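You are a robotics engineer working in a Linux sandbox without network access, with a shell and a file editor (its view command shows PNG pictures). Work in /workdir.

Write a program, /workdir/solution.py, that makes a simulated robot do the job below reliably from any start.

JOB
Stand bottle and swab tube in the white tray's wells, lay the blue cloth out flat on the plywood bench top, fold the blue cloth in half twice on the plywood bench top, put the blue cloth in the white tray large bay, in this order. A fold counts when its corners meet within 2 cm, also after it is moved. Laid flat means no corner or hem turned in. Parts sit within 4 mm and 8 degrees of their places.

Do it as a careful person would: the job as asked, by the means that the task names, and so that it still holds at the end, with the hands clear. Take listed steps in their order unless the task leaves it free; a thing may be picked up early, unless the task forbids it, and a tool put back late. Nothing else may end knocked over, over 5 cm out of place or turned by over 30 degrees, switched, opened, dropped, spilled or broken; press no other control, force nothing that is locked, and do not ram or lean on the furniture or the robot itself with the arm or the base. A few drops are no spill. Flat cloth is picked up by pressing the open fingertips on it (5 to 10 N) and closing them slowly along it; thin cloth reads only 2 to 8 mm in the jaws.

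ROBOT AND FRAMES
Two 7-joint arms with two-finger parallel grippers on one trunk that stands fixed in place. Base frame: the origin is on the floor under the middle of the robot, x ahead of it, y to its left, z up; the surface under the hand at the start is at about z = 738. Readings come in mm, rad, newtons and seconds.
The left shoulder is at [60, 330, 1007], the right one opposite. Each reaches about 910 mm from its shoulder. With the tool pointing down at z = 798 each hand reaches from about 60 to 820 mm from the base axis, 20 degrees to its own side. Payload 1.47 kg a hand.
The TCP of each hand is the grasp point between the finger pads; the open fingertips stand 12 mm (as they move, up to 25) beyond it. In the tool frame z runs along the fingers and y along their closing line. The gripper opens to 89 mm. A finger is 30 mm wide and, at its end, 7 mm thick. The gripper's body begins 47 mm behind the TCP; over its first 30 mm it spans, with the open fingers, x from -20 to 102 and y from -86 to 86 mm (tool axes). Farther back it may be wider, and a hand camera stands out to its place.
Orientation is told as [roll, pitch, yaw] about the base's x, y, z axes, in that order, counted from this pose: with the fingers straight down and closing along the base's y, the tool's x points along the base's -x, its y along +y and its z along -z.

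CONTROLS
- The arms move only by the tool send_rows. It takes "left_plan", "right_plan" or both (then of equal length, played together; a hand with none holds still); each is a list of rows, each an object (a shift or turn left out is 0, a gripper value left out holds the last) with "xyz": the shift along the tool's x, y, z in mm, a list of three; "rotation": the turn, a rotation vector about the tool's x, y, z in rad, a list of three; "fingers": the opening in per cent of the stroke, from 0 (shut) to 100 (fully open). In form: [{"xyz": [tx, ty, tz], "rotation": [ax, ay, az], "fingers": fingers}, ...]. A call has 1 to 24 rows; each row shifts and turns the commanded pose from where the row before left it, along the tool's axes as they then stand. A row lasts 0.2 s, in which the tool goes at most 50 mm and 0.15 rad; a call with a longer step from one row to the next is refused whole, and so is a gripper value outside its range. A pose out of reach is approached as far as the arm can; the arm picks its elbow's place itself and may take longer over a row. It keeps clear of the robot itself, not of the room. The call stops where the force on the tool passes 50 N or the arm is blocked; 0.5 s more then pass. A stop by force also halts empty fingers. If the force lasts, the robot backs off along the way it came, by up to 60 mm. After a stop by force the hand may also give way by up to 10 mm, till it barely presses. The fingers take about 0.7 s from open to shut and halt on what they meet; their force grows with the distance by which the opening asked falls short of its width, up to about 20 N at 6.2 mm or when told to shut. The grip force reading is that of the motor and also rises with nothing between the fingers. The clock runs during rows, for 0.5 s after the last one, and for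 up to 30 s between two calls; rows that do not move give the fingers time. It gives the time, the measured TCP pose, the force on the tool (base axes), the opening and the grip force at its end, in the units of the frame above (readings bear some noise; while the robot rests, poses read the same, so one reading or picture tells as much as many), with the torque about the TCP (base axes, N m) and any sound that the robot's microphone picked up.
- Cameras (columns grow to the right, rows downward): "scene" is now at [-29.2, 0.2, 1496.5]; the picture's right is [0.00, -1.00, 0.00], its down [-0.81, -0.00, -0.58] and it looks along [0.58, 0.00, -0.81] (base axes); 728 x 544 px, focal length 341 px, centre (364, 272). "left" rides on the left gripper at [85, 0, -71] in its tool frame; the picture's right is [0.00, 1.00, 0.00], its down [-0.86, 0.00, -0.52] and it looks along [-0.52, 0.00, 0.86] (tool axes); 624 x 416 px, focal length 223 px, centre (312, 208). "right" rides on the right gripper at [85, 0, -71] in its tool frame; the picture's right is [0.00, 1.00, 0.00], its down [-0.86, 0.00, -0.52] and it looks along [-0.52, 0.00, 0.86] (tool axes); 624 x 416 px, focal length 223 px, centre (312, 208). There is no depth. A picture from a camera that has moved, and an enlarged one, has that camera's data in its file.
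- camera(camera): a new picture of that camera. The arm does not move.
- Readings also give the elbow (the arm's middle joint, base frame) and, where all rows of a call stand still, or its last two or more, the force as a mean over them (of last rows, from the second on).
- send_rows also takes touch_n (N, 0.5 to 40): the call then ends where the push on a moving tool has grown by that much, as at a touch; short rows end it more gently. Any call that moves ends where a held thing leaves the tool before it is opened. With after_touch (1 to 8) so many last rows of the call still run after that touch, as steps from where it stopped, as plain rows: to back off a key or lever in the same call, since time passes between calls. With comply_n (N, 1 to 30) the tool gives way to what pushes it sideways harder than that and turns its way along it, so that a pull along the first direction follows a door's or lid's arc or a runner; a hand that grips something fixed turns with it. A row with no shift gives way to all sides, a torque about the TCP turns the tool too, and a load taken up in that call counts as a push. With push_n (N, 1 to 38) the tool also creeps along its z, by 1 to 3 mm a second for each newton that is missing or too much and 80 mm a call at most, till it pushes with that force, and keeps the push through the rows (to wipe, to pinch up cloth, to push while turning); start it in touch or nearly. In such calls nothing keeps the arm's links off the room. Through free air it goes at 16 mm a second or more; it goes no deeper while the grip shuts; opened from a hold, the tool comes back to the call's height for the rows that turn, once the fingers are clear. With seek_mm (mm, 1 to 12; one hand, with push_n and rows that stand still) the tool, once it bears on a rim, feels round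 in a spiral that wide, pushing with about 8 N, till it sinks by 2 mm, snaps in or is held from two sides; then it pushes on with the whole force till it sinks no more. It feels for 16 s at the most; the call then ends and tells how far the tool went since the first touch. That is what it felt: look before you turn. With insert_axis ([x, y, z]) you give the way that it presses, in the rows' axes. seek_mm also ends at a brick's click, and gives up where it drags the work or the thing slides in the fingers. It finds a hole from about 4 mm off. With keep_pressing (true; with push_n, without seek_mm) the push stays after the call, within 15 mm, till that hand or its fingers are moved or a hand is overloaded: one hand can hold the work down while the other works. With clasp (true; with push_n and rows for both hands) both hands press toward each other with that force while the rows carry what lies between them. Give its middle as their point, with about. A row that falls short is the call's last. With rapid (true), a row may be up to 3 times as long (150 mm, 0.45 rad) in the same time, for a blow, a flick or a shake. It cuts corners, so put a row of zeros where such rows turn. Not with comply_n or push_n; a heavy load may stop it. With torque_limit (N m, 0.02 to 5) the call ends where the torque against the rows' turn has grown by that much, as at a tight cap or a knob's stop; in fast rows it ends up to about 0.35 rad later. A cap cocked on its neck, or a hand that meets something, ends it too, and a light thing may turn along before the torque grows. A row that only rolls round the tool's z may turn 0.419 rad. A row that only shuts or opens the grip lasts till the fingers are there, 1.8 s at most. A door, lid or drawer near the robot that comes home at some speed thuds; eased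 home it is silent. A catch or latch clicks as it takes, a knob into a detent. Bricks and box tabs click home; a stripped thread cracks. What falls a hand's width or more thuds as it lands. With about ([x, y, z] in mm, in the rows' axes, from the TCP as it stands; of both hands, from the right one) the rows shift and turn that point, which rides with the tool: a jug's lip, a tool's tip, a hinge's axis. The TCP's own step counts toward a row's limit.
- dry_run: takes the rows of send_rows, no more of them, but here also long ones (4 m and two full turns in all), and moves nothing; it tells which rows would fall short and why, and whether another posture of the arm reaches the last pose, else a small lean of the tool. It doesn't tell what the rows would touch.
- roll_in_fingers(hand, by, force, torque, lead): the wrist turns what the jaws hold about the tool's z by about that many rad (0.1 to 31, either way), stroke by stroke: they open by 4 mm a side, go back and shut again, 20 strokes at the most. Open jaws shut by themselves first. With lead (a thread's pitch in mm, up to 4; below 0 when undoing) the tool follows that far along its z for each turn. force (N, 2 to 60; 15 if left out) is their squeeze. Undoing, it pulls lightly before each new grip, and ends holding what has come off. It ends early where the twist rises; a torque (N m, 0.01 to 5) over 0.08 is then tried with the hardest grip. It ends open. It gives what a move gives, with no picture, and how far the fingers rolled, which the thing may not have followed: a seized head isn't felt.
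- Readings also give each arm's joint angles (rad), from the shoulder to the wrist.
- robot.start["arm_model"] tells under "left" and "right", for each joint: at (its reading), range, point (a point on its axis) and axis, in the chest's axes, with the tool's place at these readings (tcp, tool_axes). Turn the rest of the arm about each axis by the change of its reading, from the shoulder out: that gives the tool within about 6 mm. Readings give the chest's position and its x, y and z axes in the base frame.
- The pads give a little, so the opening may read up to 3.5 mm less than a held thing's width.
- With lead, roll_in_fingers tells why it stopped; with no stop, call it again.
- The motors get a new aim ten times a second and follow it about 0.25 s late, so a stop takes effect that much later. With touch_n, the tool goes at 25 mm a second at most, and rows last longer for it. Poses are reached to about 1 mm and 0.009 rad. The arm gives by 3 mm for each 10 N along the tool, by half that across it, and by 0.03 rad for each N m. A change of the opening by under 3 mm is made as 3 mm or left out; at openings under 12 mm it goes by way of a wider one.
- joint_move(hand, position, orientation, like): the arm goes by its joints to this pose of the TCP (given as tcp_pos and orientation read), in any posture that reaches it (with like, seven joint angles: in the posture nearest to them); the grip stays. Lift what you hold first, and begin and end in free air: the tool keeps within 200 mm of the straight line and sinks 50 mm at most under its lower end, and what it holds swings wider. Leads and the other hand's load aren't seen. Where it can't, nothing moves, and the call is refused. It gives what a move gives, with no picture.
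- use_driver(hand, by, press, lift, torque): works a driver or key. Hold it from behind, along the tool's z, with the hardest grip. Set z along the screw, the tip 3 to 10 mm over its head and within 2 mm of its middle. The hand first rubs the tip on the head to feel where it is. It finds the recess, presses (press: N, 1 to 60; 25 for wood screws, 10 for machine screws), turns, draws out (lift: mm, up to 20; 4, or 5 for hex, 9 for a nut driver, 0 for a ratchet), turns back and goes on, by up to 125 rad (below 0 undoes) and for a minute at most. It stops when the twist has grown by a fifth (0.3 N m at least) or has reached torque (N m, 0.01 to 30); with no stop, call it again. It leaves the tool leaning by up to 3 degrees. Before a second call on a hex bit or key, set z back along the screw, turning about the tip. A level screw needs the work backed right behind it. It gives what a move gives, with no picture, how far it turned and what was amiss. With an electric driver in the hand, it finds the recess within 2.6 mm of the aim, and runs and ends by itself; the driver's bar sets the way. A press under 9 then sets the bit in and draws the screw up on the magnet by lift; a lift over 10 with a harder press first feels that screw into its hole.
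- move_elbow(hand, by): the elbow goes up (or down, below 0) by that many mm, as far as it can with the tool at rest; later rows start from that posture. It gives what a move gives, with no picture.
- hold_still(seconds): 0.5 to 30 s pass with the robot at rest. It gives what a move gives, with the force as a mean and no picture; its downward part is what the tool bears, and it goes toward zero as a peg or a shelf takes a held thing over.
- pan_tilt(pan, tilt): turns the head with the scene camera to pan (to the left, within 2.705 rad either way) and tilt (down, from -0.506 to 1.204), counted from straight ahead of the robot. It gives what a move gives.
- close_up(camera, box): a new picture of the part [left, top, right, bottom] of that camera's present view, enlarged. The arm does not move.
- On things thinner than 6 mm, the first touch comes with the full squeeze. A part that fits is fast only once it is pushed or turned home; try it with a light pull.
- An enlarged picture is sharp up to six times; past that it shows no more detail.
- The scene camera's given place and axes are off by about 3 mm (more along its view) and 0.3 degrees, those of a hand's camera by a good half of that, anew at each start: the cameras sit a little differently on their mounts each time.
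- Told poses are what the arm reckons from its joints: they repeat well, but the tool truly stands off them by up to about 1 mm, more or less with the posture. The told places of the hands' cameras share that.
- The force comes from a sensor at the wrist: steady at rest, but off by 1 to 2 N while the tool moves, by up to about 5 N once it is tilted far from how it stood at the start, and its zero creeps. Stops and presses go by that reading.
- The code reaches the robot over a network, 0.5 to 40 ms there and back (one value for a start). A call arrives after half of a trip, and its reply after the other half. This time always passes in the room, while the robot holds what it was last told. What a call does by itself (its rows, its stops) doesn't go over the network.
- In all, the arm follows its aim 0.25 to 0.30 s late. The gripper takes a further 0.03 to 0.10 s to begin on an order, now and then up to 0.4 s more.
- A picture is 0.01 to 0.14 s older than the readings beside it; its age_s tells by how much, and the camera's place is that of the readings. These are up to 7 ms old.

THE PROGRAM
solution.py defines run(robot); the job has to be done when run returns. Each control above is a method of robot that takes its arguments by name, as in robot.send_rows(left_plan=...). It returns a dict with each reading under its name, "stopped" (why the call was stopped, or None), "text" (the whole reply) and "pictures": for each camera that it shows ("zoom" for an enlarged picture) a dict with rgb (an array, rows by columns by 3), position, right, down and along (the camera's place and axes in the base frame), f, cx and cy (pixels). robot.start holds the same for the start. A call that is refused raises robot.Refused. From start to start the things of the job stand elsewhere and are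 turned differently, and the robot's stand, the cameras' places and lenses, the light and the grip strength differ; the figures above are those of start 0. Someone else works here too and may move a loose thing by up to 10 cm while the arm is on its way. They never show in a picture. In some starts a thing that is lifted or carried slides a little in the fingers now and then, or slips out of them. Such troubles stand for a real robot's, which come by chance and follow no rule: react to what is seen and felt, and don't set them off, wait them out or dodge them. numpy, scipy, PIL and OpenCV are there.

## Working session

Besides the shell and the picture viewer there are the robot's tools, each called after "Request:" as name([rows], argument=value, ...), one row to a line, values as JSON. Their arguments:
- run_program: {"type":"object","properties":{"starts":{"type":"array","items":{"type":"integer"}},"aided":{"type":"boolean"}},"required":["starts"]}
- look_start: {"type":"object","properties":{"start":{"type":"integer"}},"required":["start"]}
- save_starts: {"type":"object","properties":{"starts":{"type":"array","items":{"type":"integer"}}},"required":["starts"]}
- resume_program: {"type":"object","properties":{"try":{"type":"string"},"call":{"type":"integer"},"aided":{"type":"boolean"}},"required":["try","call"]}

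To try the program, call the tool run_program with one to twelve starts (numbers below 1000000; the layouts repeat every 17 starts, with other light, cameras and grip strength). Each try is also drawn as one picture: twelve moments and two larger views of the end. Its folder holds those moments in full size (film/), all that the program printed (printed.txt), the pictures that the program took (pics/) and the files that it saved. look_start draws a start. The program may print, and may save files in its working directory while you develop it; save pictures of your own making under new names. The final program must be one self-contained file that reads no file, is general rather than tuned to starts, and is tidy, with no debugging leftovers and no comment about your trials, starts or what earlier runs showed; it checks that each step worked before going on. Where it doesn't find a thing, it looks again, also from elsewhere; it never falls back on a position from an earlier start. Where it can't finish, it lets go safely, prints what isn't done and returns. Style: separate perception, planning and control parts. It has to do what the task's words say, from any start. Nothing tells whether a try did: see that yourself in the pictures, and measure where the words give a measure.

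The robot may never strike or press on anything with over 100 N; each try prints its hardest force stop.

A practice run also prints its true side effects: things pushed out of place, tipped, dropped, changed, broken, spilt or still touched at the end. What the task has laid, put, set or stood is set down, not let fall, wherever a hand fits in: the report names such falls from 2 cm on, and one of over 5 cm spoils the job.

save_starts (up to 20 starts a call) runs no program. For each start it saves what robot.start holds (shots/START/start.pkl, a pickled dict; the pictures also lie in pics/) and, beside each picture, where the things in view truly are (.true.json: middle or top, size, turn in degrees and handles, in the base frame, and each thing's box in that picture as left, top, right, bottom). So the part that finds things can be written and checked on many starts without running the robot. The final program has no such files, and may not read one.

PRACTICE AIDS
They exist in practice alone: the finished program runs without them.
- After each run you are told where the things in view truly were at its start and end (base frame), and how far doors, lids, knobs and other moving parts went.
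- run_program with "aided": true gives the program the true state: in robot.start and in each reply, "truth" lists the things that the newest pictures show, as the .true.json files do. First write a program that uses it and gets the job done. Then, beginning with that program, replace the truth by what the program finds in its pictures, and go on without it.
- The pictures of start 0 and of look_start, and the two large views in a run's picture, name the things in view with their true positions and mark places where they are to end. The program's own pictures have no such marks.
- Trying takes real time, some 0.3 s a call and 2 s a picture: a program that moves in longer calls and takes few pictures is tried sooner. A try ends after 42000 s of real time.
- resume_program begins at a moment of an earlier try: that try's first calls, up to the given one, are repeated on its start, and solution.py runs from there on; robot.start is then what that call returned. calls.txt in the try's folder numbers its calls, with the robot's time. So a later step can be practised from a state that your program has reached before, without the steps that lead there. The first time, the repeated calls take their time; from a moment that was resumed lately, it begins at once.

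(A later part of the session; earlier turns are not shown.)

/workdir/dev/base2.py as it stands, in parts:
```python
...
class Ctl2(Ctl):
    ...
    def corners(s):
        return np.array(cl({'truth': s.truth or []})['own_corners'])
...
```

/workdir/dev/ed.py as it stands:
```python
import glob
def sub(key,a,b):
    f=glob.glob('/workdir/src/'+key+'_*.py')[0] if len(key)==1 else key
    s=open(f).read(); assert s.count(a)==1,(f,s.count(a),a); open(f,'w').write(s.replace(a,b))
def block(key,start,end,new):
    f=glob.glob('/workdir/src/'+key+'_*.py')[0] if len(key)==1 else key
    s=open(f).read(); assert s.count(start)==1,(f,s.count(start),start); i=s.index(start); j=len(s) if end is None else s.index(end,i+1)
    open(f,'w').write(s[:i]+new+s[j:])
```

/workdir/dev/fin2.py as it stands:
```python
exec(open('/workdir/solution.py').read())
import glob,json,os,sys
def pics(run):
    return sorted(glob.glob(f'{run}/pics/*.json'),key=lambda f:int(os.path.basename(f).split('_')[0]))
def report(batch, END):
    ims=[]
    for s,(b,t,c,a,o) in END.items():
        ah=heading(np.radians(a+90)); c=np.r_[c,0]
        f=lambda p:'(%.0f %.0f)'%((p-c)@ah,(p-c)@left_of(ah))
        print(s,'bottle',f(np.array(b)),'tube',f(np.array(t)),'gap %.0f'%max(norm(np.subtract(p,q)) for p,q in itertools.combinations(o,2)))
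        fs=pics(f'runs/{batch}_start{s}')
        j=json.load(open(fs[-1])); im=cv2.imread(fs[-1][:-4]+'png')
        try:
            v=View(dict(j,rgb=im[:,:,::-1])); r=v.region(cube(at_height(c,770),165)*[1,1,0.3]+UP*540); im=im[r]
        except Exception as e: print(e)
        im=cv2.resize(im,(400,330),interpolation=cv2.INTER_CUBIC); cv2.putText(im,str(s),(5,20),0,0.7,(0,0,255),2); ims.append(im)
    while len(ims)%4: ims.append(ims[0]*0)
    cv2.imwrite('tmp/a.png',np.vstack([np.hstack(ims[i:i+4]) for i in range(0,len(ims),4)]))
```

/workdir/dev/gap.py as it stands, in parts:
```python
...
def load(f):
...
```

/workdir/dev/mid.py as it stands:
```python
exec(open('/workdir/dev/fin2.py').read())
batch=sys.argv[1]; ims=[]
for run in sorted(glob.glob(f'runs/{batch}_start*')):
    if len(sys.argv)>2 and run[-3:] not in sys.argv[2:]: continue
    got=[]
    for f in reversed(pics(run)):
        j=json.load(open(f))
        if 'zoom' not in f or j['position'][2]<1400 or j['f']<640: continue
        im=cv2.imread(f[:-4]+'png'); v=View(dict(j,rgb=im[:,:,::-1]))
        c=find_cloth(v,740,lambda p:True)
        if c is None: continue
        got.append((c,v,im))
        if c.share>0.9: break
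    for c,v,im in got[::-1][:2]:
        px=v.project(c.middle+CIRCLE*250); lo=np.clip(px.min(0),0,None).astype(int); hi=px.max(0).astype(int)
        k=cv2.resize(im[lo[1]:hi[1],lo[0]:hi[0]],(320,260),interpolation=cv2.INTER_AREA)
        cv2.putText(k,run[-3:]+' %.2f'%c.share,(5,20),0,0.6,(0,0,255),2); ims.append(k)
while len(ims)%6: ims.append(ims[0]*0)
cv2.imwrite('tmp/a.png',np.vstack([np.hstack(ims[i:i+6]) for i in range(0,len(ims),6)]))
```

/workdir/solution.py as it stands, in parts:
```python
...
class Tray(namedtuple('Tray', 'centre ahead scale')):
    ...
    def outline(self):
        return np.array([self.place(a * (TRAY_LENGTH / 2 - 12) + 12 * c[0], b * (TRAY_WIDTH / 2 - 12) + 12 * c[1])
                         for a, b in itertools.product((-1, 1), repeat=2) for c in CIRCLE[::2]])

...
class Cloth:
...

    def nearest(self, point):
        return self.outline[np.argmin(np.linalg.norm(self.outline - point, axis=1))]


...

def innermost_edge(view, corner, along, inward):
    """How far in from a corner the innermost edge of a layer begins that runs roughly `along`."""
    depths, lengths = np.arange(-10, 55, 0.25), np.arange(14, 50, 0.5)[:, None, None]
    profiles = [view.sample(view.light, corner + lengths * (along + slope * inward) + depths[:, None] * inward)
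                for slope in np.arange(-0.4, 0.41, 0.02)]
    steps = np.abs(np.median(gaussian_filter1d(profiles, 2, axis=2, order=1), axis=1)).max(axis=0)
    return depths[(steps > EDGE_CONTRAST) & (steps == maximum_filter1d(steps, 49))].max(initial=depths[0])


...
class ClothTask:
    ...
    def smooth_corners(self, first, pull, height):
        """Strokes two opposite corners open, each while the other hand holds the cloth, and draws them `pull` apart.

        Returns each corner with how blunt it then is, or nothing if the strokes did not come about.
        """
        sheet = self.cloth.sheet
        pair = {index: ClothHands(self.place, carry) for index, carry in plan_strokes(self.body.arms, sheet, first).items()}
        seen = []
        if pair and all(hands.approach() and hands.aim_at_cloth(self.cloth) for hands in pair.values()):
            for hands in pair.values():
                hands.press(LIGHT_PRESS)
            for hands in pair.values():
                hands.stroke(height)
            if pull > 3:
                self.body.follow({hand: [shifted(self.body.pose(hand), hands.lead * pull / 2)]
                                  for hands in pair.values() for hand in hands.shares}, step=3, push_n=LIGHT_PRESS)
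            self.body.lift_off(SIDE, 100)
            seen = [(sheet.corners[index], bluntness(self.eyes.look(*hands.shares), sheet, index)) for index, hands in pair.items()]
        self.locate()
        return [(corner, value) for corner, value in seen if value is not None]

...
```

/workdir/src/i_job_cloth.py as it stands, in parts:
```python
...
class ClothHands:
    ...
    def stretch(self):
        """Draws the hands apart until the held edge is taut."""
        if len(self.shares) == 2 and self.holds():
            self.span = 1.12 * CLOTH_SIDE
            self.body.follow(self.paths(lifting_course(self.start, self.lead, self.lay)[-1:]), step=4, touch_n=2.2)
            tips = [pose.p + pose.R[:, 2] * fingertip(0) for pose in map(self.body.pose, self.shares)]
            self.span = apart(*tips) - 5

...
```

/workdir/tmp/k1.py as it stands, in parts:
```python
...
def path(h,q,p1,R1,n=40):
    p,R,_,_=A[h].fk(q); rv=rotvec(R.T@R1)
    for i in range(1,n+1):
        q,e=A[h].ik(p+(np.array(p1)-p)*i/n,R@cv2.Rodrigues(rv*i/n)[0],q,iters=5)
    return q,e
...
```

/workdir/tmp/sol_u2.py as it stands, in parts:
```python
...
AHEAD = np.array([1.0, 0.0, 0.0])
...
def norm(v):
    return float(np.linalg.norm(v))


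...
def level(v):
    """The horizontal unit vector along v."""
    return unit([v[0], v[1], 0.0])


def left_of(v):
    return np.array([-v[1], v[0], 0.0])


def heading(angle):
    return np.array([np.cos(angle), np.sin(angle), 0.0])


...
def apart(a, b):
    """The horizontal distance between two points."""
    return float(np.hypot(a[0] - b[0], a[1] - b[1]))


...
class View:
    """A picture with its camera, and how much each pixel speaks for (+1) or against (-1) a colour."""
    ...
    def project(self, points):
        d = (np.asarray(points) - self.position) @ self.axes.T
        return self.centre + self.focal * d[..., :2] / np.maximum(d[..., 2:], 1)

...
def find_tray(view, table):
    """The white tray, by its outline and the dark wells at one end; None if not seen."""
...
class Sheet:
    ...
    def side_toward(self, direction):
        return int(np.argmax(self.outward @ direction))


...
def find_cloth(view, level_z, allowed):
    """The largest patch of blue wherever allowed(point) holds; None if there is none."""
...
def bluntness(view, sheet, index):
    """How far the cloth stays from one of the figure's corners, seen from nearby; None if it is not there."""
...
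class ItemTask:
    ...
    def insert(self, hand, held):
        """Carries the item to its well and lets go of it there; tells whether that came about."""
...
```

View /workdir/tmp/a.png

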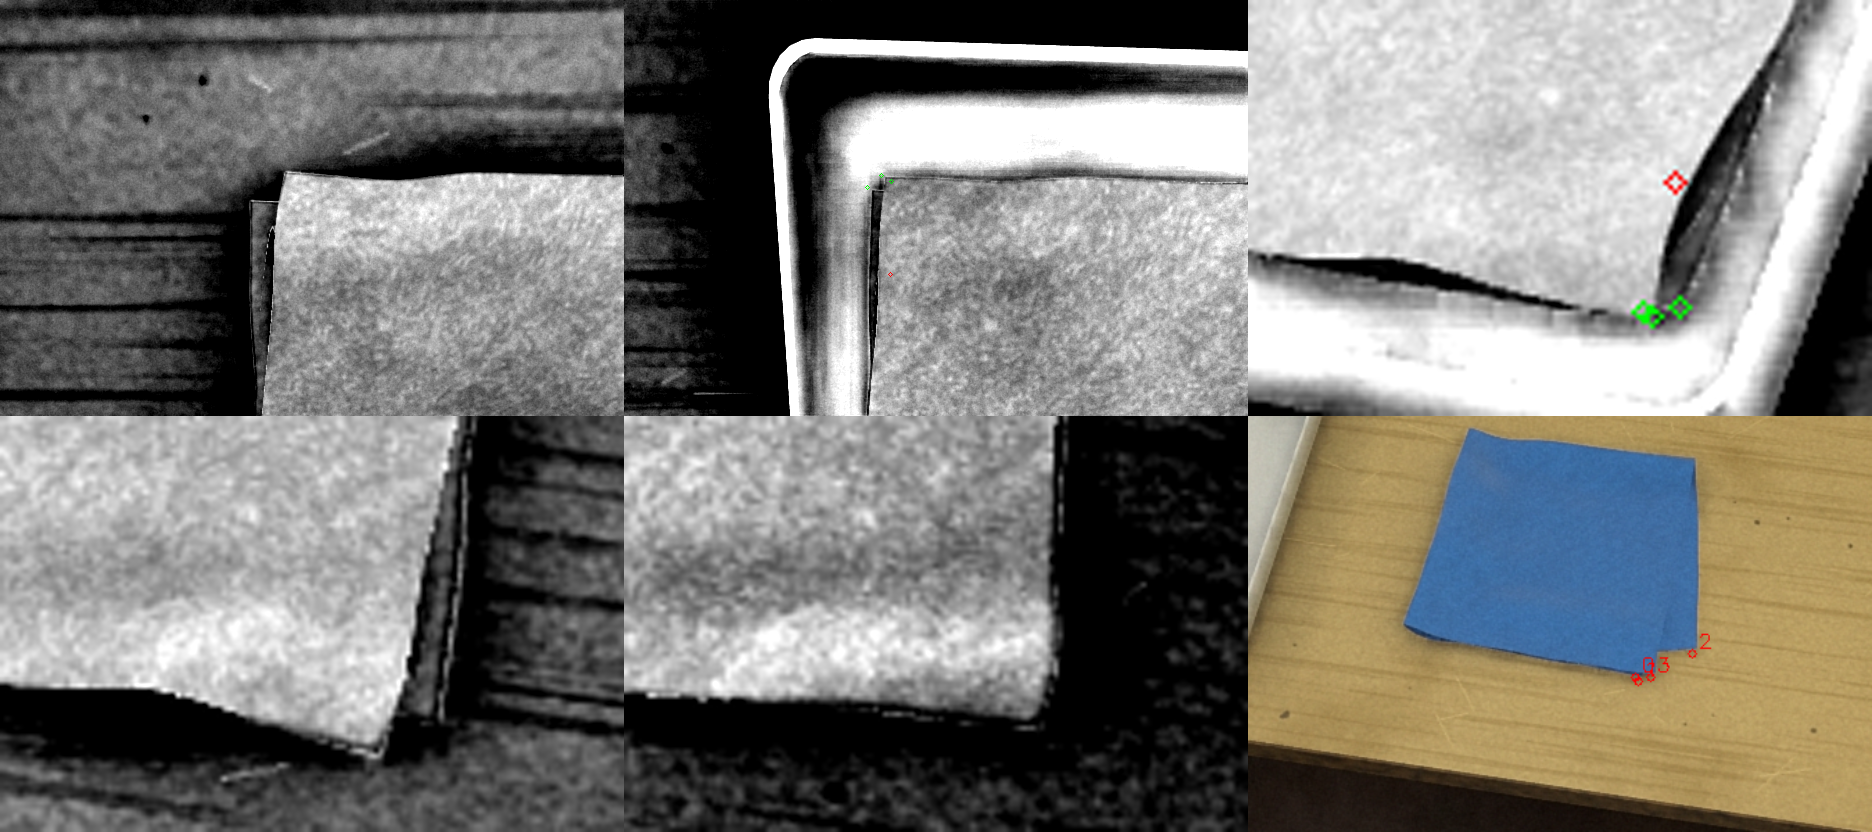

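```bash
cd /workdir && cat > tmp/kink.py <<'E'
exec(open('/workdir/dev/fin2.py').read())
import re,pickle
sys.path.insert(0,'dev'); import view as vw
np.set_printoptions(precision=0,suppress=True)
def kinks(c):
    out=[]
    for i in range(4):
        k=c.sheet.corners[i]; idx=int(np.argmin(np.linalg.norm(c.outline-k,axis=1)))
        pts=c.stretch(idx,-80,80)[:,:2].astype(np.float32); hull=cv2.convexHull(pts)
        out.append(max(cv2.pointPolygonTest(hull,tuple(map(float,p)),True) for p in pts))
    return np.array(out)
def roles(c,lead):
    return [int(np.argmax(c.sheet.corners@(a*lead+b*left_of(lead)))) for a,b in ((-1,1),(-1,-1),(1,1),(1,-1))]
rows=[]
for log in sorted(glob.glob('runs/0[5-7][0-9]_*/log.txt')):
    L=open(log).read().split('\n'); d=log[:-8]; snap=0; flat=None
    for l in L:
        m=re.search(r'snap (\d+)',l)
        if m: snap=int(m[1])
        m=re.search(r'>> #(\d+) .* fold1.*lead (-?\d+)',l)
        if m: flat=int(m[1]),heading(np.radians(int(m[2])))
        if 'say G1' in l and flat:
            try:
                p=vw.load(d+'/snap%03d_scene.pkl'%flat[0]); q=vw.load(d+'/snap%03d_scene.pkl'%snap)
            except Exception: continue
            own=lambda p:np.array([t for t in p['truth'] if 'own_corners' in t][0]['own_corners'])
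            c=find_cloth(View(p),p['table']+2,lambda p:True); r=roles(c,flat[1]); ids=[int(np.argmin(np.linalg.norm(own(p)-c.sheet.corners[i],axis=1))) for i in r]
            o=own(q)[ids]; s=find_cloth(View(q),p['table']+2,lambda p:True)
            for side in (0,1):
                inward=level(level(s.middle-o[side])+s.sheet.outward[s.sheet.side_toward(AHEAD)]*0.5)
                rows.append((d[5:],flat[0],side,kinks(c)[r[2+side]],own(p)[ids[2+side],2]-p['table'],(o[2+side]-o[side])@inward,o[2+side,2]-p['table']))
            flat=None
pickle.dump(rows,open('tmp/kink.pkl','wb'))
K=np.array([r[3] for r in rows]); print(len(K),np.percentile(K,[50,75,90,95,98]).round(1).tolist())
for r in sorted(rows,key=lambda r:-r[3])[:10]+[None]+sorted(rows,key=lambda r:-r[5])[:10]: print(r and '%s %d s%d kink %.1f z%.0f -> in %.0f z%.0f'%r)
for n in (317,331,355,382,408,433):
    f='runs/080_start315/pics/%d_zoom.json'%n; j=json.load(open(f)); im=cv2.imread(f[:-4]+'png'); c=find_cloth(View(dict(j,rgb=im[:,:,::-1])),747,lambda p:True); print(n,kinks(c)[roles(c,AHEAD)].round(1).tolist())
E
python tmp/kink.py
```

```text
234 [2.0, 3.0, 4.1, 4.7, 5.6]
077_start219 55 s1 kink 10.3 z12 -> in 4 z1
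076_start211 79 s1 kink 8.8 z7 -> in 1 z3
073_start132 83 s1 kink 6.5 z8 -> in -0 z2
068_start50 57 s0 kink 5.8 z4 -> in -8 z2
073_start122 79 s1 kink 5.7 z3 -> in 3 z3
068_start45 163 s0 kink 5.6 z2 -> in 1 z2
056_start41 106 s1 kink 5.2 z1 -> in 3 z2
050_start9 51 s0 kink 5.1 z1 -> in 1 z1
078_start232 125 s0 kink 4.9 z21 -> in 1 z2
062_start39 130 s1 kink 4.9 z8 -> in -4 z2
None
068_start54 134 s1 kink 2.1 z1 -> in 22 z6
077_start203 52 s1 kink 1.7 z9 -> in 9 z2
056_start34 59 s0 kink 3.5 z11 -> in 7 z1
077_start200 64 s0 kink 4.1 z2 -> in 7 z4
062_start34 264 s1 kink 2.6 z1 -> in 6 z6
050_start7 109 s1 kink 2.0 z6 -> in 6 z1
068_start50 57 s1 kink 2.7 z2 -> in 6 z2
062_start38 51 s0 kink 1.1 z1 -> in 5 z1
068_start56 191 s1 kink 1.3 z7 -> in 5 z7
068_start51 68 s0 kink 2.0 z3 -> in 5 z2
317 [3.1, 1.8, 1.3, 4.4]
331 [2.5, 3.6, 1.0, 11.4]
355 [2.4, 1.8, 1.2, 11.5]
382 [0.9, 1.5, 2.3, 11.2]
408 [1.0, 1.9, 1.9, 9.7]
433 [1.4, 1.4, 1.3, 9.8]
```

```bash
cd /workdir && cat > tmp/tm.py <<'E'
exec(open('/workdir/dev/fin2.py').read())
for run,z in (('080_start2018',741),('079_start303',730),('079_start309',738),('079_start308',742)):
    last=None; out=[]
    for f in pics('runs/'+run):
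        j=json.load(open(f))
        if 'zoom' not in f or j['position'][2]<1400 or j['f']>640: continue
        t=find_tray(View(dict(j,rgb=cv2.imread(f[:-4]+'png')[:,:,::-1])),z); n=int(os.path.basename(f).split('_')[0])
        if last is not None and apart(t.centre,last)>2: out.append('%d-%d:%.0f'%(ln,n,apart(t.centre,last)))
        last=t.centre; ln=n
    print(run,out,'last',n)
E
python tmp/tm.py; python -c "
import cv2
im=cv2.imread('/workdir/runs/080_start2018/film.png'); print(im.shape); cv2.imwrite('/workdir/tmp/a.png',im[int(im.shape[0]*0.58):])"
```

```text
080_start2018 ['82-102:7', '303-326:6'] last 333
(1000, 1280, 3)Traceback (most recent call last):
  File "/workdir/tmp/tm.py", line 8, in <module>
    if last is not None and apart(t.centre,last)>2: out.append('%d-%d:%.0f'%(ln,n,apart(t.centre,last)))
                                  ^^^^^^^^
AttributeError: 'NoneType' object has no attribute 'centre'
```

View /workdir/tmp/a.png

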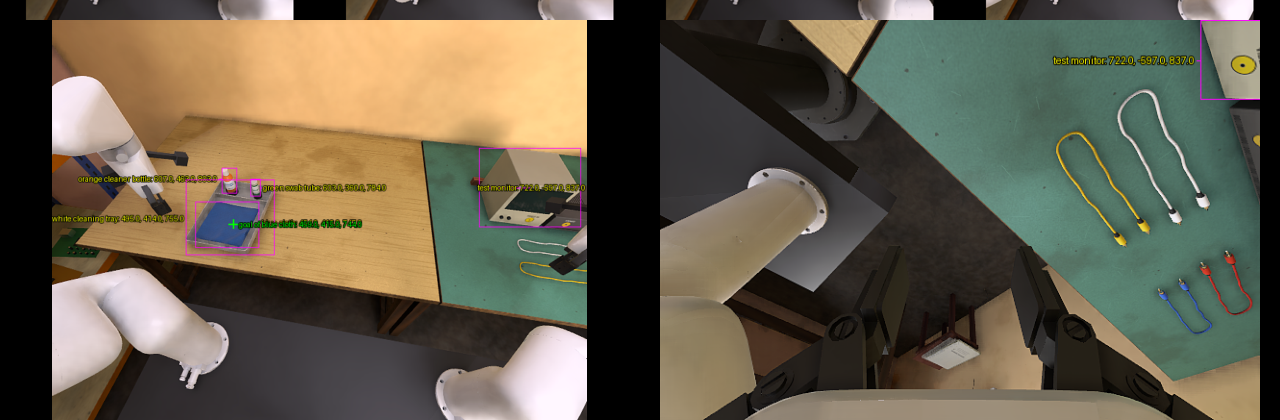

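```bash
cd /workdir && cat > tmp/tm.py <<'E'
exec(open('/workdir/dev/fin2.py').read())
Z=[738,743,742,738,733,744,734,746,738,745,741,742,741,737,730,732,740]
for run in sys.argv[1:]:
    z=Z[int(run.split('start')[1])%17]; last=None; out=[]
    for f in pics('runs/'+run):
        j=json.load(open(f))
        if 'zoom' not in f or j['position'][2]<1400 or j['f']>600: continue
        t=find_tray(View(dict(j,rgb=cv2.imread(f[:-4]+'png')[:,:,::-1])),z); n=int(os.path.basename(f).split('_')[0])
        if t is None: out.append('%d:none'%n); continue
        if last is not None and apart(t.centre,last)>2: out.append('%d-%d:%.0f'%(ln,n,apart(t.centre,last)))
        last=t.centre; ln=n
    print(run,out,'last',n)
E
python tmp/tm.py 079_start303 079_start307 079_start308 079_start309 079_start310 080_start315 080_start3019; sed -n 76,96p runs/080_start2018/calls.txt | tr '\n' ';'; echo;  sed -n 266,286p runs/080_start2018/calls.txt | tr '\n' ';'
```

```text
079_start303 ['85-105:4', '183:none', '185:none', '342-364:7'] last 371
079_start307 ['641-663:5'] last 670
079_start308 ['94-114:6'] last 342
079_start309 ['56-78:5', '98-118:3'] last 319
079_start310 ['355-377:4'] last 385
080_start315 ['83-104:4'] last 512
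080_start3019 ['107-127:2'] last 343
76 123.5 s close_up;77 125.5 s send_rows;78 127.7 s send_rows;79 146.0 s send_rows;80 147.8 s send_rows;81 149.0 s send_rows;82 150.5 s send_rows;83 153.3 s send_rows;84 153.3 s close_up;85 153.5 s close_up;86 153.7 s close_up;87 159.3 s send_rows;88 159.3 s close_up;89 160.5 s send_rows;90 162.3 s send_rows;91 163.2 s send_rows;92 166.0 s send_rows;93 172.3 s send_rows;94 176.5 s send_rows;95 179.3 s send_rows;96 184.7 s send_rows;
266 506.9 s send_rows;267 506.9 s close_up;268 508.6 s send_rows;269 511.7 s joint_move;270 513.5 s send_rows;271 513.5 s camera;272 514.5 s send_rows;273 516.5 s send_rows;274 517.5 s send_rows;275 519.3 s send_rows;276 520.2 s send_rows;277 521.6 s send_rows;278 527.6 s send_rows;279 528.6 s send_rows;280 534.0 s send_rows;281 534.7 s send_rows;282 536.7 s send_rows;283 538.1 s send_rows;284 542.0 s send_rows;285 542.1 s close_up;286 542.2 s close_up;
```

```bash
cd /workdir && python - <<'E'
import sys; sys.path.insert(0,'dev')
from ed import *
sub('c','''    def nearest(self, point):
        return self.outline[np.argmin(np.linalg.norm(self.outline - point, axis=1))]
''','''    def index_near(self, point):
        return int(np.argmin(np.linalg.norm(self.outline - point, axis=1)))

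    def nearest(self, point):
        return self.outline[self.index_near(point)]
''')
sub('c','''def innermost_edge(''','''def pleat_depth(cloth, corner):
    """How deep a notch the outline has beside a corner."""
    points = cloth.stretch(cloth.index_near(corner), -80, 80)[:, :2].astype(np.float32)
    hull = cv2.convexHull(points)
    return max(cv2.pointPolygonTest(hull, tuple(point), True) for point in points.tolist())


def innermost_edge(''')
sub('i','Returns each corner with how blunt it then is, or','Returns each corner with how blunt or pleated it then is, or')
sub('i','return [(corner, value) for corner, value in seen if value is not None]','return [(corner, max(value, 1.2 * pleat_depth(self.cloth, corner))) for corner, value in seen if value is not None]')
E
cat src/[a-y]_*.py > solution.py && python dev/unused.py; cp solution.py tmp/sol_u3.py; cp -r src tmp/src_u3
grep -n -i -E "#|\"\"\"" solution.py | grep -i -E "trial|tried|earlier|debug|todo|practice|layout|\bstarts?\b" 
cat > tmp/pl.py <<'E'
exec(open('/workdir/dev/fin2.py').read())
Z=[738,743,742,738,733,744,734,746,738,745,741,742,741,737,730,732,740]
for run in sorted(glob.glob('runs/0[78][09]_start*')):
    if run[5:8] not in ('079','080'): continue
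    for f in reversed(pics(run)):
        j=json.load(open(f))
        if 'zoom' not in f or j['position'][2]<1400 or j['f']<640: continue
        c=find_cloth(View(dict(j,rgb=cv2.imread(f[:-4]+'png')[:,:,::-1])),Z[int(run.split('start')[1])%17]+2,lambda p:True)
        if c is not None and c.share>0.9: print(run[14:],'%.1f'%max(pleat_depth(c,k) for k in c.sheet.corners),end='; '); break
E
python tmp/pl.py
```

```text
2264 lines; longest 135 6
295:    """The parameters near `start` with the highest score."""
588:        """The outline from `start` to `end` mm after one of its points."""
300 3.0; 301 3.4; 302 2.1; 303 2.9; 304 1.7; 305 2.3; 306 4.8; 307 7.8; 308 2.6; 309 4.1; 310 3.7; 311 2.3; 1017 2.5; 2018 3.0; 3019 2.6; 312 3.9; 313 3.4; 314 5.2; 315 9.8; 316 2.8; 4020 3.8; 5021 2.7; 6022 3.9; 7023 2.5; 
```

Request:
run_program(starts=[400,401,402,403,404,405,406,407,408,409,410,411], aided=false)

```text
start 400: the program ran to its end; ended at 1049 s after 534 calls; force stops 0; side effects: none; picture: runs/081_start400/film.png
truly, at the start (base frame, mm): orange cleaner bottle middle [377.0, -159.0, 764.0], turned -95.0 degrees; green swab tube middle [368.0, -230.0, 758.0], turned -112.0 degrees; blue cloth middle [539.0, -197.0, 766.0], its own corners [[655.0, -269.0, 746.0], [617.0, -182.0, 746.0], [471.0, -121.0, 750.0], [481.0, -253.0, 752.0]], 28% lying open; plywood bench top top [683.0, 240.0, 745.0], turned -94.0 degrees; white tray large bay top [458.0, 355.0, 749.0], turned -94.0 degrees; white cleaning tray middle [495.0, 353.0, 760.0], turned -94.0 degrees
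truly, at the end (base frame, mm): orange cleaner bottle middle [609.0, 394.0, 809.0], turned -80.0 degrees; green swab tube middle [597.0, 290.0, 790.0], turned -73.0 degrees; blue cloth middle [462.0, 354.0, 752.0], its own corners [[376.0, 285.0, 752.0], [381.0, 286.0, 753.0], [374.0, 290.0, 750.0], [373.0, 284.0, 751.0]], 26% lying open; plywood bench top top [683.0, 240.0, 745.0], turned -94.0 degrees; white tray large bay top [457.0, 356.0, 749.0], turned -96.0 degrees; white cleaning tray middle [493.0, 353.0, 760.0], turned -96.0 degrees; test monitor middle [649.0, -659.0, 842.0], turned -94.0 degrees
The cloth lies flat.
The fold is uneven; its sides measure 181 172 166 185 mm.
The cloth lies flat.
The corners lie 3 mm apart.
The corners lie 2 mm apart.
Done.

start 401: the program ran to its end; ended at 829 s after 473 calls; force stops 0; side effects: none; picture: runs/081_start401/film.png
truly, at the start (base frame, mm): orange cleaner bottle middle [450.0, -218.0, 759.0], turned -93.0 degrees; green swab tube middle [457.0, -297.0, 753.0], turned -68.0 degrees; blue cloth middle [591.0, -226.0, 763.0], its own corners [[718.0, -275.0, 742.0], [664.0, -198.0, 742.0], [514.0, -174.0, 742.0], [546.0, -292.0, 750.0]], 27% lying open; plywood bench top top [648.0, 229.0, 741.0], turned -83.0 degrees; white tray large bay top [406.0, 299.0, 745.0], turned -83.0 degrees; white cleaning tray middle [442.0, 304.0, 755.0], turned -83.0 degrees
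truly, at the end (base frame, mm): orange cleaner bottle middle [544.0, 367.0, 804.0], turned -46.0 degrees; green swab tube middle [557.0, 263.0, 785.0], turned -87.0 degrees; blue cloth middle [403.0, 284.0, 747.0], its own corners [[333.0, 194.0, 748.0], [339.0, 199.0, 745.0], [341.0, 194.0, 747.0], [337.0, 197.0, 747.0]], 26% lying open; plywood bench top top [648.0, 229.0, 741.0], turned -83.0 degrees; white tray large bay top [406.0, 298.0, 745.0], turned -83.0 degrees; white cleaning tray middle [442.0, 303.0, 755.0], turned -83.0 degrees
The cloth lies flat.
The corners lie 4 mm apart.
The corners lie 1 mm apart.
Done.

start 402: the program ran to its end; ended at 670 s after 385 calls; force stops 0; side effects: none; picture: runs/081_start402/film.png
truly, at the start (base frame, mm): orange cleaner bottle middle [392.0, -150.0, 760.0], turned -71.0 degrees; green swab tube middle [392.0, -240.0, 755.0], turned -106.0 degrees; blue cloth middle [588.0, -188.0, 763.0], its own corners [[706.0, -255.0, 743.0], [664.0, -170.0, 743.0], [518.0, -122.0, 745.0], [538.0, -242.0, 763.0]], 27% lying open; plywood bench top top [711.0, 254.0, 742.0], turned -91.0 degrees; white tray large bay top [482.0, 359.0, 746.0], turned -91.0 degrees; white cleaning tray middle [519.0, 359.0, 756.0], turned -91.0 degrees
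truly, at the end (base frame, mm): orange cleaner bottle middle [631.0, 408.0, 805.0], turned -75.0 degrees; green swab tube middle [628.0, 303.0, 786.0], turned -75.0 degrees; blue cloth middle [479.0, 354.0, 748.0], its own corners [[395.0, 275.0, 747.0], [403.0, 279.0, 746.0], [405.0, 279.0, 747.0], [397.0, 275.0, 746.0]], 26% lying open; plywood bench top top [711.0, 254.0, 742.0], turned -91.0 degrees; white tray large bay top [483.0, 359.0, 746.0], turned -91.0 degrees; white cleaning tray middle [519.0, 359.0, 756.0], turned -91.0 degrees
The cloth lies flat.
The corners lie 10 mm apart.
The corners lie 1 mm apart.
Done.

start 403: the program ran to its end; ended at 634 s after 338 calls; force stops 0; side effects: none; picture: runs/081_start403/film.png
truly, at the start (base frame, mm): orange cleaner bottle middle [410.0, -111.0, 759.0], turned -80.0 degrees; green swab tube middle [390.0, -213.0, 753.0], turned -63.0 degrees; blue cloth middle [579.0, -142.0, 762.0], its own corners [[699.0, -206.0, 741.0], [656.0, -123.0, 741.0], [508.0, -79.0, 744.0], [531.0, -198.0, 762.0]], 27% lying open; plywood bench top top [690.0, 303.0, 741.0], turned -90.0 degrees; white tray large bay top [458.0, 402.0, 744.0], turned -90.0 degrees; white cleaning tray middle [495.0, 402.0, 755.0], turned -90.0 degrees
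truly, at the end (base frame, mm): orange cleaner bottle middle [604.0, 454.0, 803.0], turned -76.0 degrees; green swab tube middle [605.0, 350.0, 784.0], turned -76.0 degrees; blue cloth middle [459.0, 393.0, 747.0], its own corners [[383.0, 309.0, 750.0], [383.0, 313.0, 750.0], [378.0, 319.0, 745.0], [383.0, 312.0, 745.0]], 27% lying open; plywood bench top top [690.0, 303.0, 741.0], turned -90.0 degrees; white tray large bay top [459.0, 402.0, 744.0], turned -90.0 degrees; white cleaning tray middle [495.0, 402.0, 755.0], turned -90.0 degrees; test monitor middle [722.0, -597.0, 837.0], turned -90.0 degrees
The bottle slipped.
The cloth lies flat.
The corners lie 9 mm apart.
The corners lie 12 mm apart.
Done.

start 404: the program ran to its end; ended at 574 s after 322 calls; force stops 0; side effects: none; picture: runs/081_start404/film.png
truly, at the start (base frame, mm): orange cleaner bottle middle [476.0, -141.0, 756.0], turned -92.0 degrees; green swab tube middle [454.0, -210.0, 750.0], turned -75.0 degrees; blue cloth middle [639.0, -135.0, 757.0], its own corners [[770.0, -172.0, 738.0], [710.0, -98.0, 738.0], [558.0, -88.0, 738.0], [600.0, -204.0, 744.0]], 28% lying open; plywood bench top top [658.0, 326.0, 737.0], turned -78.0 degrees; white tray large bay top [410.0, 375.0, 741.0], turned -78.0 degrees; white cleaning tray middle [447.0, 383.0, 752.0], turned -78.0 degrees
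truly, at the end (base frame, mm): orange cleaner bottle middle [548.0, 458.0, 803.0], turned -59.0 degrees; green swab tube middle [571.0, 353.0, 783.0], turned -72.0 degrees; blue cloth middle [409.0, 363.0, 744.0], its own corners [[343.0, 274.0, 742.0], [346.0, 275.0, 745.0], [346.0, 267.0, 744.0], [355.0, 272.0, 743.0]], 27% lying open; plywood bench top top [658.0, 326.0, 737.0], turned -78.0 degrees; white tray large bay top [410.0, 375.0, 741.0], turned -78.0 degrees; white cleaning tray middle [447.0, 382.0, 752.0], turned -78.0 degrees
The cloth lies flat.
The corners lie 10 mm apart.
The corners lie 1 mm apart.
Done.

start 405: the program ran to its end; ended at 569 s after 302 calls; force stops 0; side effects: none; picture: runs/081_start405/film.png
truly, at the start (base frame, mm): orange cleaner bottle middle [352.0, -143.0, 749.0], turned -85.0 degrees; green swab tube middle [388.0, -241.0, 743.0], turned -87.0 degrees; blue cloth middle [559.0, -216.0, 752.0], its own corners [[680.0, -276.0, 731.0], [634.0, -194.0, 731.0], [485.0, -154.0, 734.0], [512.0, -273.0, 751.0]], 27% lying open; plywood bench top top [656.0, 233.0, 730.0], turned -88.0 degrees; white tray large bay top [420.0, 324.0, 734.0], turned -88.0 degrees; white cleaning tray middle [457.0, 326.0, 745.0], turned -88.0 degrees
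truly, at the end (base frame, mm): orange cleaner bottle middle [570.0, 382.0, 795.0], turned -78.0 degrees; green swab tube middle [573.0, 274.0, 776.0], turned -17.0 degrees; blue cloth middle [414.0, 317.0, 737.0], its own corners [[333.0, 241.0, 735.0], [338.0, 237.0, 737.0], [335.0, 236.0, 738.0], [338.0, 238.0, 744.0]], 27% lying open; plywood bench top top [656.0, 233.0, 730.0], turned -88.0 degrees; white tray large bay top [420.0, 323.0, 734.0], turned -88.0 degrees; white cleaning tray middle [458.0, 325.0, 745.0], turned -88.0 degrees
The cloth lies flat.
The corners lie 9 mm apart.
The corners lie 6 mm apart.
Done.

start 406: the program ran to its end; ended at 593 s after 315 calls; force stops 0; side effects: none; picture: runs/081_start406/film.png
truly, at the start (base frame, mm): orange cleaner bottle middle [358.0, -112.0, 751.0], turned -103.0 degrees; green swab tube middle [355.0, -205.0, 745.0], turned -83.0 degrees; blue cloth middle [518.0, -154.0, 753.0], its own corners [[633.0, -227.0, 733.0], [596.0, -140.0, 733.0], [452.0, -79.0, 737.0], [460.0, -209.0, 740.0]], 28% lying open; plywood bench top top [666.0, 281.0, 732.0], turned -94.0 degrees; white tray large bay top [442.0, 399.0, 736.0], turned -94.0 degrees; white cleaning tray middle [480.0, 396.0, 747.0], turned -94.0 degrees
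truly, at the end (base frame, mm): orange cleaner bottle middle [597.0, 441.0, 797.0], turned -70.0 degrees; green swab tube middle [589.0, 333.0, 778.0], turned -70.0 degrees; blue cloth middle [440.0, 396.0, 739.0], its own corners [[353.0, 331.0, 737.0], [358.0, 327.0, 738.0], [354.0, 323.0, 742.0], [357.0, 324.0, 748.0]], 26% lying open; plywood bench top top [666.0, 281.0, 732.0], turned -94.0 degrees; white tray large bay top [442.0, 399.0, 736.0], turned -94.0 degrees; white cleaning tray middle [480.0, 396.0, 747.0], turned -94.0 degrees; test monitor middle [623.0, -618.0, 829.0], turned -94.0 degrees
The cloth lies flat.
The corners lie 4 mm apart.
The corners lie 4 mm apart.
Done.

start 407: the program ran to its end; ended at 521 s after 293 calls; force stops 0; side effects: none; picture: runs/081_start407/film.png
truly, at the start (base frame, mm): orange cleaner bottle middle [400.0, -189.0, 758.0], turned -94.0 degrees; green swab tube middle [409.0, -248.0, 753.0], turned -84.0 degrees; blue cloth middle [558.0, -215.0, 761.0], its own corners [[684.0, -268.0, 741.0], [632.0, -189.0, 741.0], [481.0, -158.0, 743.0], [515.0, -277.0, 758.0]], 27% lying open; plywood bench top top [631.0, 238.0, 740.0], turned -85.0 degrees; white tray large bay top [391.0, 316.0, 744.0], turned -85.0 degrees; white cleaning tray middle [427.0, 320.0, 754.0], turned -85.0 degrees
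truly, at the end (base frame, mm): orange cleaner bottle middle [533.0, 383.0, 803.0], turned -16.0 degrees; green swab tube middle [543.0, 278.0, 784.0], turned -28.0 degrees; blue cloth middle [392.0, 314.0, 746.0], its own corners [[316.0, 232.0, 744.0], [323.0, 229.0, 747.0], [324.0, 229.0, 746.0], [326.0, 231.0, 745.0]], 26% lying open; plywood bench top top [631.0, 238.0, 740.0], turned -85.0 degrees; white tray large bay top [391.0, 317.0, 744.0], turned -85.0 degrees; white cleaning tray middle [427.0, 320.0, 754.0], turned -85.0 degrees
The cloth lies flat.
The corners lie 12 mm apart.
The corners lie 8 mm apart.
Done.

start 408: the program ran to its end; ended at 774 s after 414 calls; force stops 0; side effects: none; picture: runs/081_start408/film.png
truly, at the start (base frame, mm): orange cleaner bottle middle [381.0, -198.0, 757.0], turned -98.0 degrees; green swab tube middle [392.0, -288.0, 751.0], turned -100.0 degrees; blue cloth middle [565.0, -233.0, 760.0], its own corners [[686.0, -295.0, 739.0], [641.0, -213.0, 739.0], [492.0, -171.0, 742.0], [517.0, -290.0, 759.0]], 27% lying open; plywood bench top top [669.0, 214.0, 738.0], turned -89.0 degrees; white tray large bay top [434.0, 308.0, 742.0], turned -89.0 degrees; white cleaning tray middle [471.0, 309.0, 753.0], turned -89.0 degrees
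truly, at the end (base frame, mm): orange cleaner bottle middle [583.0, 369.0, 803.0], turned -77.0 degrees; green swab tube middle [583.0, 262.0, 783.0], turned -19.0 degrees; blue cloth middle [436.0, 320.0, 745.0], its own corners [[362.0, 238.0, 743.0], [362.0, 241.0, 750.0], [361.0, 243.0, 758.0], [358.0, 241.0, 743.0]], 26% lying open; plywood bench top top [669.0, 214.0, 738.0], turned -89.0 degrees; white tray large bay top [433.0, 315.0, 742.0], turned -89.0 degrees; white cleaning tray middle [471.0, 315.0, 753.0], turned -89.0 degrees
The cloth lies flat.
The corners lie 11 mm apart.
The corners lie 5 mm apart.
Done.

start 409: the program ran to its end; ended at 2504 s after 1296 calls; force stops 0; side effects: none; picture: runs/081_start409/film.png
truly, at the start (base frame, mm): orange cleaner bottle middle [436.0, -287.0, 761.0], turned -100.0 degrees; green swab tube middle [441.0, -367.0, 756.0], turned -106.0 degrees; blue cloth middle [597.0, -334.0, 764.0], its own corners [[709.0, -410.0, 744.0], [674.0, -322.0, 744.0], [532.0, -265.0, 745.0], [542.0, -390.0, 755.0]], 26% lying open; plywood bench top top [752.0, 98.0, 743.0], turned -96.0 degrees; white tray large bay top [532.0, 220.0, 747.0], turned -96.0 degrees; white cleaning tray middle [568.0, 216.0, 757.0], turned -96.0 degrees
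truly, at the end (base frame, mm): orange cleaner bottle middle [682.0, 257.0, 805.0], turned -63.0 degrees; green swab tube middle [672.0, 154.0, 786.0], turned -86.0 degrees; blue cloth middle [531.0, 212.0, 750.0], its own corners [[452.0, 140.0, 748.0], [451.0, 138.0, 757.0], [444.0, 140.0, 758.0], [447.0, 141.0, 747.0]], 26% lying open; plywood bench top top [752.0, 98.0, 743.0], turned -96.0 degrees; white tray large bay top [532.0, 220.0, 747.0], turned -96.0 degrees; white cleaning tray middle [568.0, 216.0, 757.0], turned -96.0 degrees
The cloth lies flat.
The fold is uneven; its sides measure 181 165 173 180 mm.
The cloth lies flat.
The corners lie 18 mm apart.
The cloth lies flat.
The corners lie 10 mm apart.
The corners lie 2 mm apart.
Done.

start 410: the program ran to its end; ended at 1266 s after 658 calls; force stops 0; side effects: none; picture: runs/081_start410/film.png
truly, at the start (base frame, mm): orange cleaner bottle middle [427.0, -161.0, 760.0], turned -85.0 degrees; green swab tube middle [424.0, -218.0, 754.0], turned -91.0 degrees; blue cloth middle [579.0, -156.0, 762.0], its own corners [[704.0, -212.0, 742.0], [654.0, -131.0, 742.0], [504.0, -99.0, 742.0], [529.0, -219.0, 753.0]], 28% lying open; plywood bench top top [659.0, 296.0, 742.0], turned -86.0 degrees; white tray large bay top [421.0, 378.0, 745.0], turned -86.0 degrees; white cleaning tray middle [457.0, 381.0, 756.0], turned -86.0 degrees
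truly, at the end (base frame, mm): orange cleaner bottle middle [560.0, 436.0, 804.0], turned -56.0 degrees; green swab tube middle [569.0, 334.0, 785.0], turned -71.0 degrees; blue cloth middle [421.0, 368.0, 748.0], its own corners [[353.0, 285.0, 747.0], [350.0, 285.0, 746.0], [346.0, 284.0, 751.0], [347.0, 283.0, 746.0]], 27% lying open; plywood bench top top [659.0, 296.0, 742.0], turned -86.0 degrees; white tray large bay top [421.0, 376.0, 745.0], turned -86.0 degrees; white cleaning tray middle [457.0, 378.0, 756.0], turned -86.0 degrees
The cloth lies flat.
The fold is uneven; its sides measure 177 178 169 167 mm.
The cloth lies flat.
The corners lie 7 mm apart.
The corners lie 3 mm apart.
Done.

start 411: the program ran to its end; ended at 1095 s after 549 calls; force stops 0; side effects: none; picture: runs/081_start411/film.png
truly, at the start (base frame, mm): orange cleaner bottle middle [358.0, -181.0, 756.0], turned -83.0 degrees; green swab tube middle [299.0, -245.0, 751.0], turned -83.0 degrees; blue cloth middle [484.0, -222.0, 760.0], its own corners [[600.0, -291.0, 738.0], [561.0, -205.0, 738.0], [417.0, -152.0, 738.0], [430.0, -278.0, 743.0]], 26% lying open; plywood bench top top [625.0, 218.0, 738.0], turned -93.0 degrees; white tray large bay top [399.0, 332.0, 742.0], turned -93.0 degrees; white cleaning tray middle [436.0, 329.0, 752.0], turned -93.0 degrees
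truly, at the end (base frame, mm): orange cleaner bottle middle [551.0, 375.0, 802.0], turned -38.0 degrees; green swab tube middle [544.0, 268.0, 782.0], turned -71.0 degrees; blue cloth middle [397.0, 330.0, 744.0], its own corners [[311.0, 258.0, 742.0], [312.0, 258.0, 749.0], [313.0, 254.0, 749.0], [317.0, 255.0, 747.0]], 26% lying open; plywood bench top top [625.0, 218.0, 738.0], turned -93.0 degrees; white tray large bay top [399.0, 331.0, 742.0], turned -94.0 degrees; white cleaning tray middle [436.0, 329.0, 752.0], turned -94.0 degrees; test monitor middle [596.0, -682.0, 834.0], turned -93.0 degrees
The cloth lies flat.
The corners lie 15 mm apart.
The cloth lies flat.
The corners lie 9 mm apart.
The corners lie 6 mm apart.
Done.
```

```bash
cd /workdir && cat > tmp/f81.py <<'E'
exec(open('/workdir/dev/fin2.py').read())
report('081',{400:([609,394,809],[597,290,790],[493,353],-96,[[376,285,752],[381,286,753],[374,290,750],[373,284,751]]),
401:([544,367,804],[557,263,785],[442,303],-83,[[333,194,748],[339,199,745],[341,194,747],[337,197,747]]),
402:([631,408,805],[628,303,786],[519,359],-91,[[395,275,747],[403,279,746],[405,279,747],[397,275,746]]),
403:([604,454,803],[605,350,784],[495,402],-90,[[383,309,750],[383,313,750],[378,319,745],[383,312,745]]),
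404:([548,458,803],[571,353,783],[447,382],-78,[[343,274,742],[346,275,745],[346,267,744],[355,272,743]]),
405:([570,382,795],[573,274,776],[458,325],-88,[[333,241,735],[338,237,737],[335,236,738],[338,238,744]]),
406:([597,441,797],[589,333,778],[480,396],-94,[[353,331,737],[358,327,738],[354,323,742],[357,324,748]]),
407:([533,383,803],[543,278,784],[427,320],-85,[[316,232,744],[323,229,747],[324,229,746],[326,231,745]]),
408:([583,369,803],[583,262,783],[471,315],-89,[[362,238,743],[362,241,750],[361,243,758],[358,241,743]]),
409:([682,257,805],[672,154,786],[568,216],-96,[[452,140,748],[451,138,757],[444,140,758],[447,141,747]]),
410:([560,436,804],[569,334,785],[457,378],-86,[[353,285,747],[350,285,746],[346,284,751],[347,283,746]]),
411:([551,375,802],[544,268,782],[436,329],-94,[[311,258,742],[312,258,749],[313,254,749],[317,255,747]])})
E
python tmp/f81.py; python -c "
import cv2; cv2.imwrite('tmp/b.png',cv2.resize(cv2.imread('tmp/a.png'),None,fx=.7,fy=.7,interpolation=cv2.INTER_AREA))"; python dev/mid.py 081; python -c "
import cv2; cv2.imwrite('tmp/a.png',cv2.resize(cv2.imread('tmp/a.png'),None,fx=.8,fy=.8,interpolation=cv2.INTER_AREA))"
```

```text
400 bottle (111 53) tube (110 -52) gap 9
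401 bottle (109 51) tube (109 -54) gap 8
402 bottle (111 51) tube (110 -54) gap 11
403 bottle (109 52) tube (110 -52) gap 12
404 bottle (115 53) tube (115 -54) gap 12
405 bottle (114 53) tube (113 -55) gap 11
406 bottle (114 53) tube (113 -55) gap 14
407 bottle (111 54) tube (112 -52) gap 10
408 bottle (113 52) tube (111 -55) gap 16
409 bottle (109 53) tube (110 -51) gap 13
410 bottle (107 51) tube (109 -52) gap 8
411 bottle (112 54) tube (112 -53) gap 8
```

View /workdir/tmp/a.png

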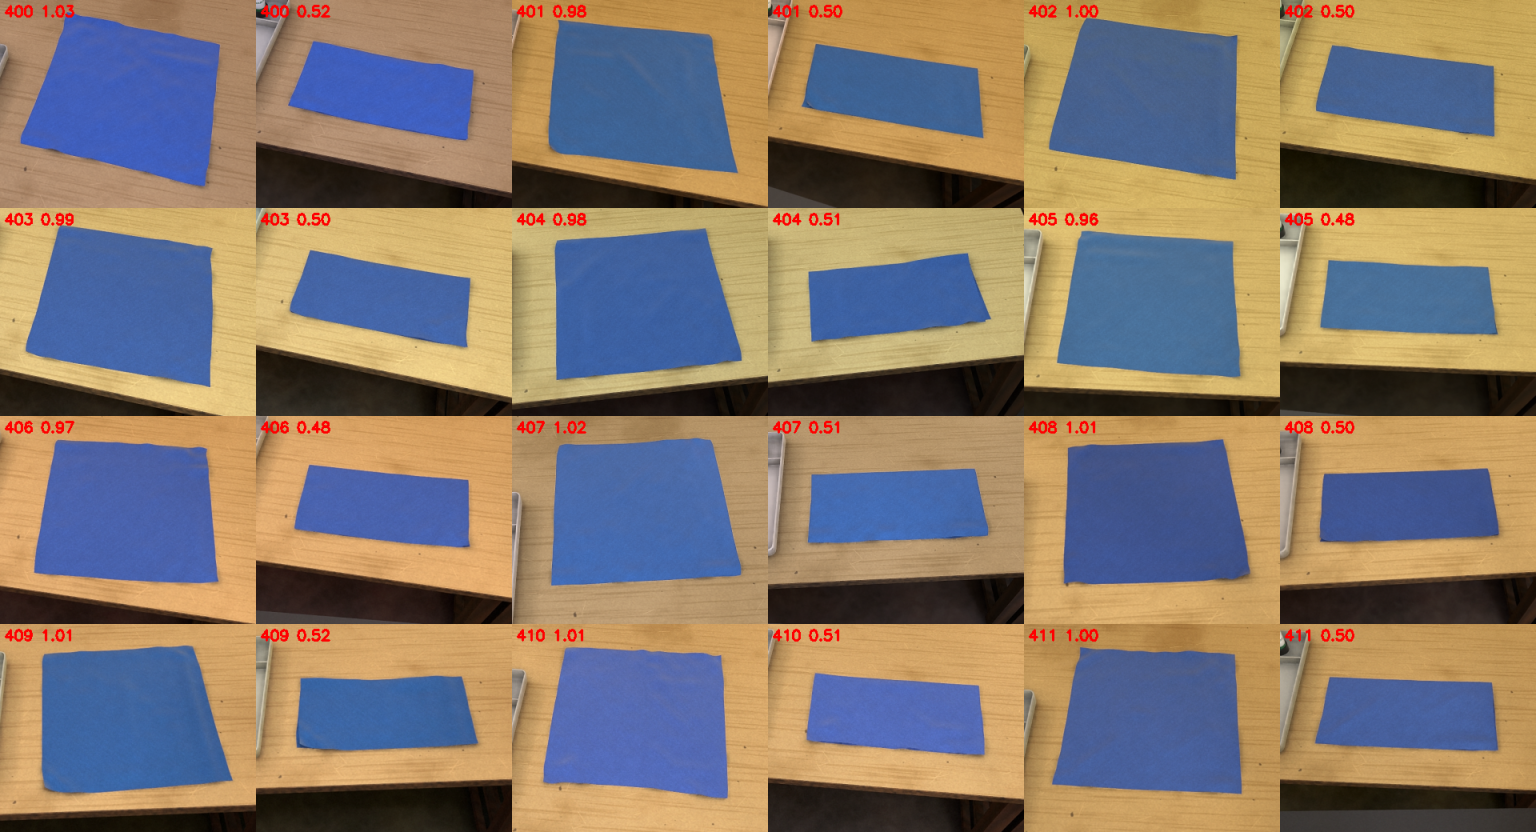

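View /workdir/tmp/b.png

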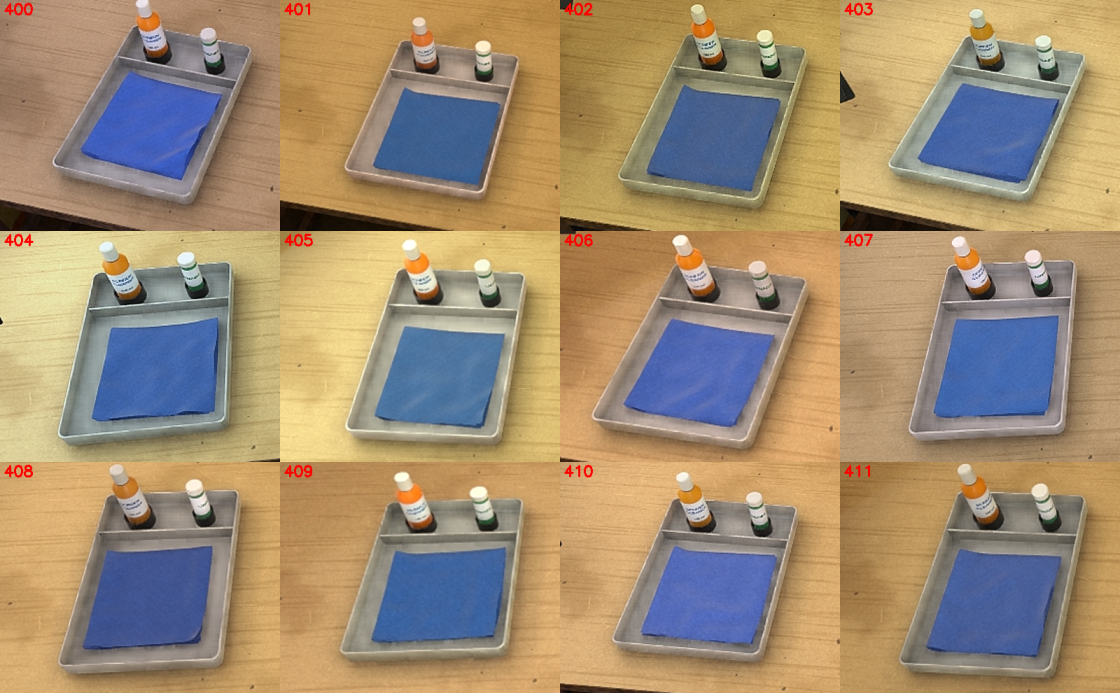

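```bash
cd /workdir && cat > dev/cor.py <<'E'
exec(open('/workdir/dev/fin2.py').read())
Z=[738,743,742,738,733,744,734,746,738,745,741,742,741,737,730,732,740]
rows=[]
for run in sys.argv[1:]:
    fs=pics('runs/'+run); z=Z[int(run.split('start')[1])%17]+2
    ld=lambda f:(lambda j,im:(j,im,View(dict(j,rgb=im[:,:,::-1]))))(json.load(open(f)),cv2.imread(f[:-4]+'png'))
    for i in reversed(range(len(fs))):
        j=json.load(open(fs[i]))
        if 'zoom' not in fs[i] or j['position'][2]<1400 or j['f']<640: continue
        j,im,v=ld(fs[i]); c=find_cloth(v,z,lambda p:True)
        if c is not None and c.share>0.9: break
    best=None
    for f in [f for f in fs[:i] if 'left' in f or 'right' in f][-4:]:
        hj,him,hv=ld(f); k=int(np.argmin(np.linalg.norm((c.sheet.corners-hv.position)[:,:2],axis=1))); b=bluntness(hv,c.sheet,k)
        if b is not None and (best is None or b>best[0]): best=b,k,him,hv
    b,k,him,hv=best; out=[]
    for I,V,r in ((im,v,36),(him,hv,55)):
        u,w=V.project((c.sheet.corners[k]+level(c.middle-c.sheet.corners[k])*12)[None])[0].astype(int)
        t=cv2.resize(I[max(w-r,0):w+r,max(u-r,0):u+r],(220,220),interpolation=cv2.INTER_CUBIC); out.append(t)
    cv2.putText(out[0],run[9:]+' b%.0f'%b,(4,16),0,0.5,(0,0,255),2); rows.append(np.hstack(out))
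while len(rows)%3: rows.append(rows[0]*0)
cv2.imwrite('tmp/a.png',np.vstack([np.hstack(rows[i:i+3]) for i in range(0,len(rows),3)]))
E
python dev/cor.py 081_start401 081_start408 081_start409
```

```text
(no output)
```

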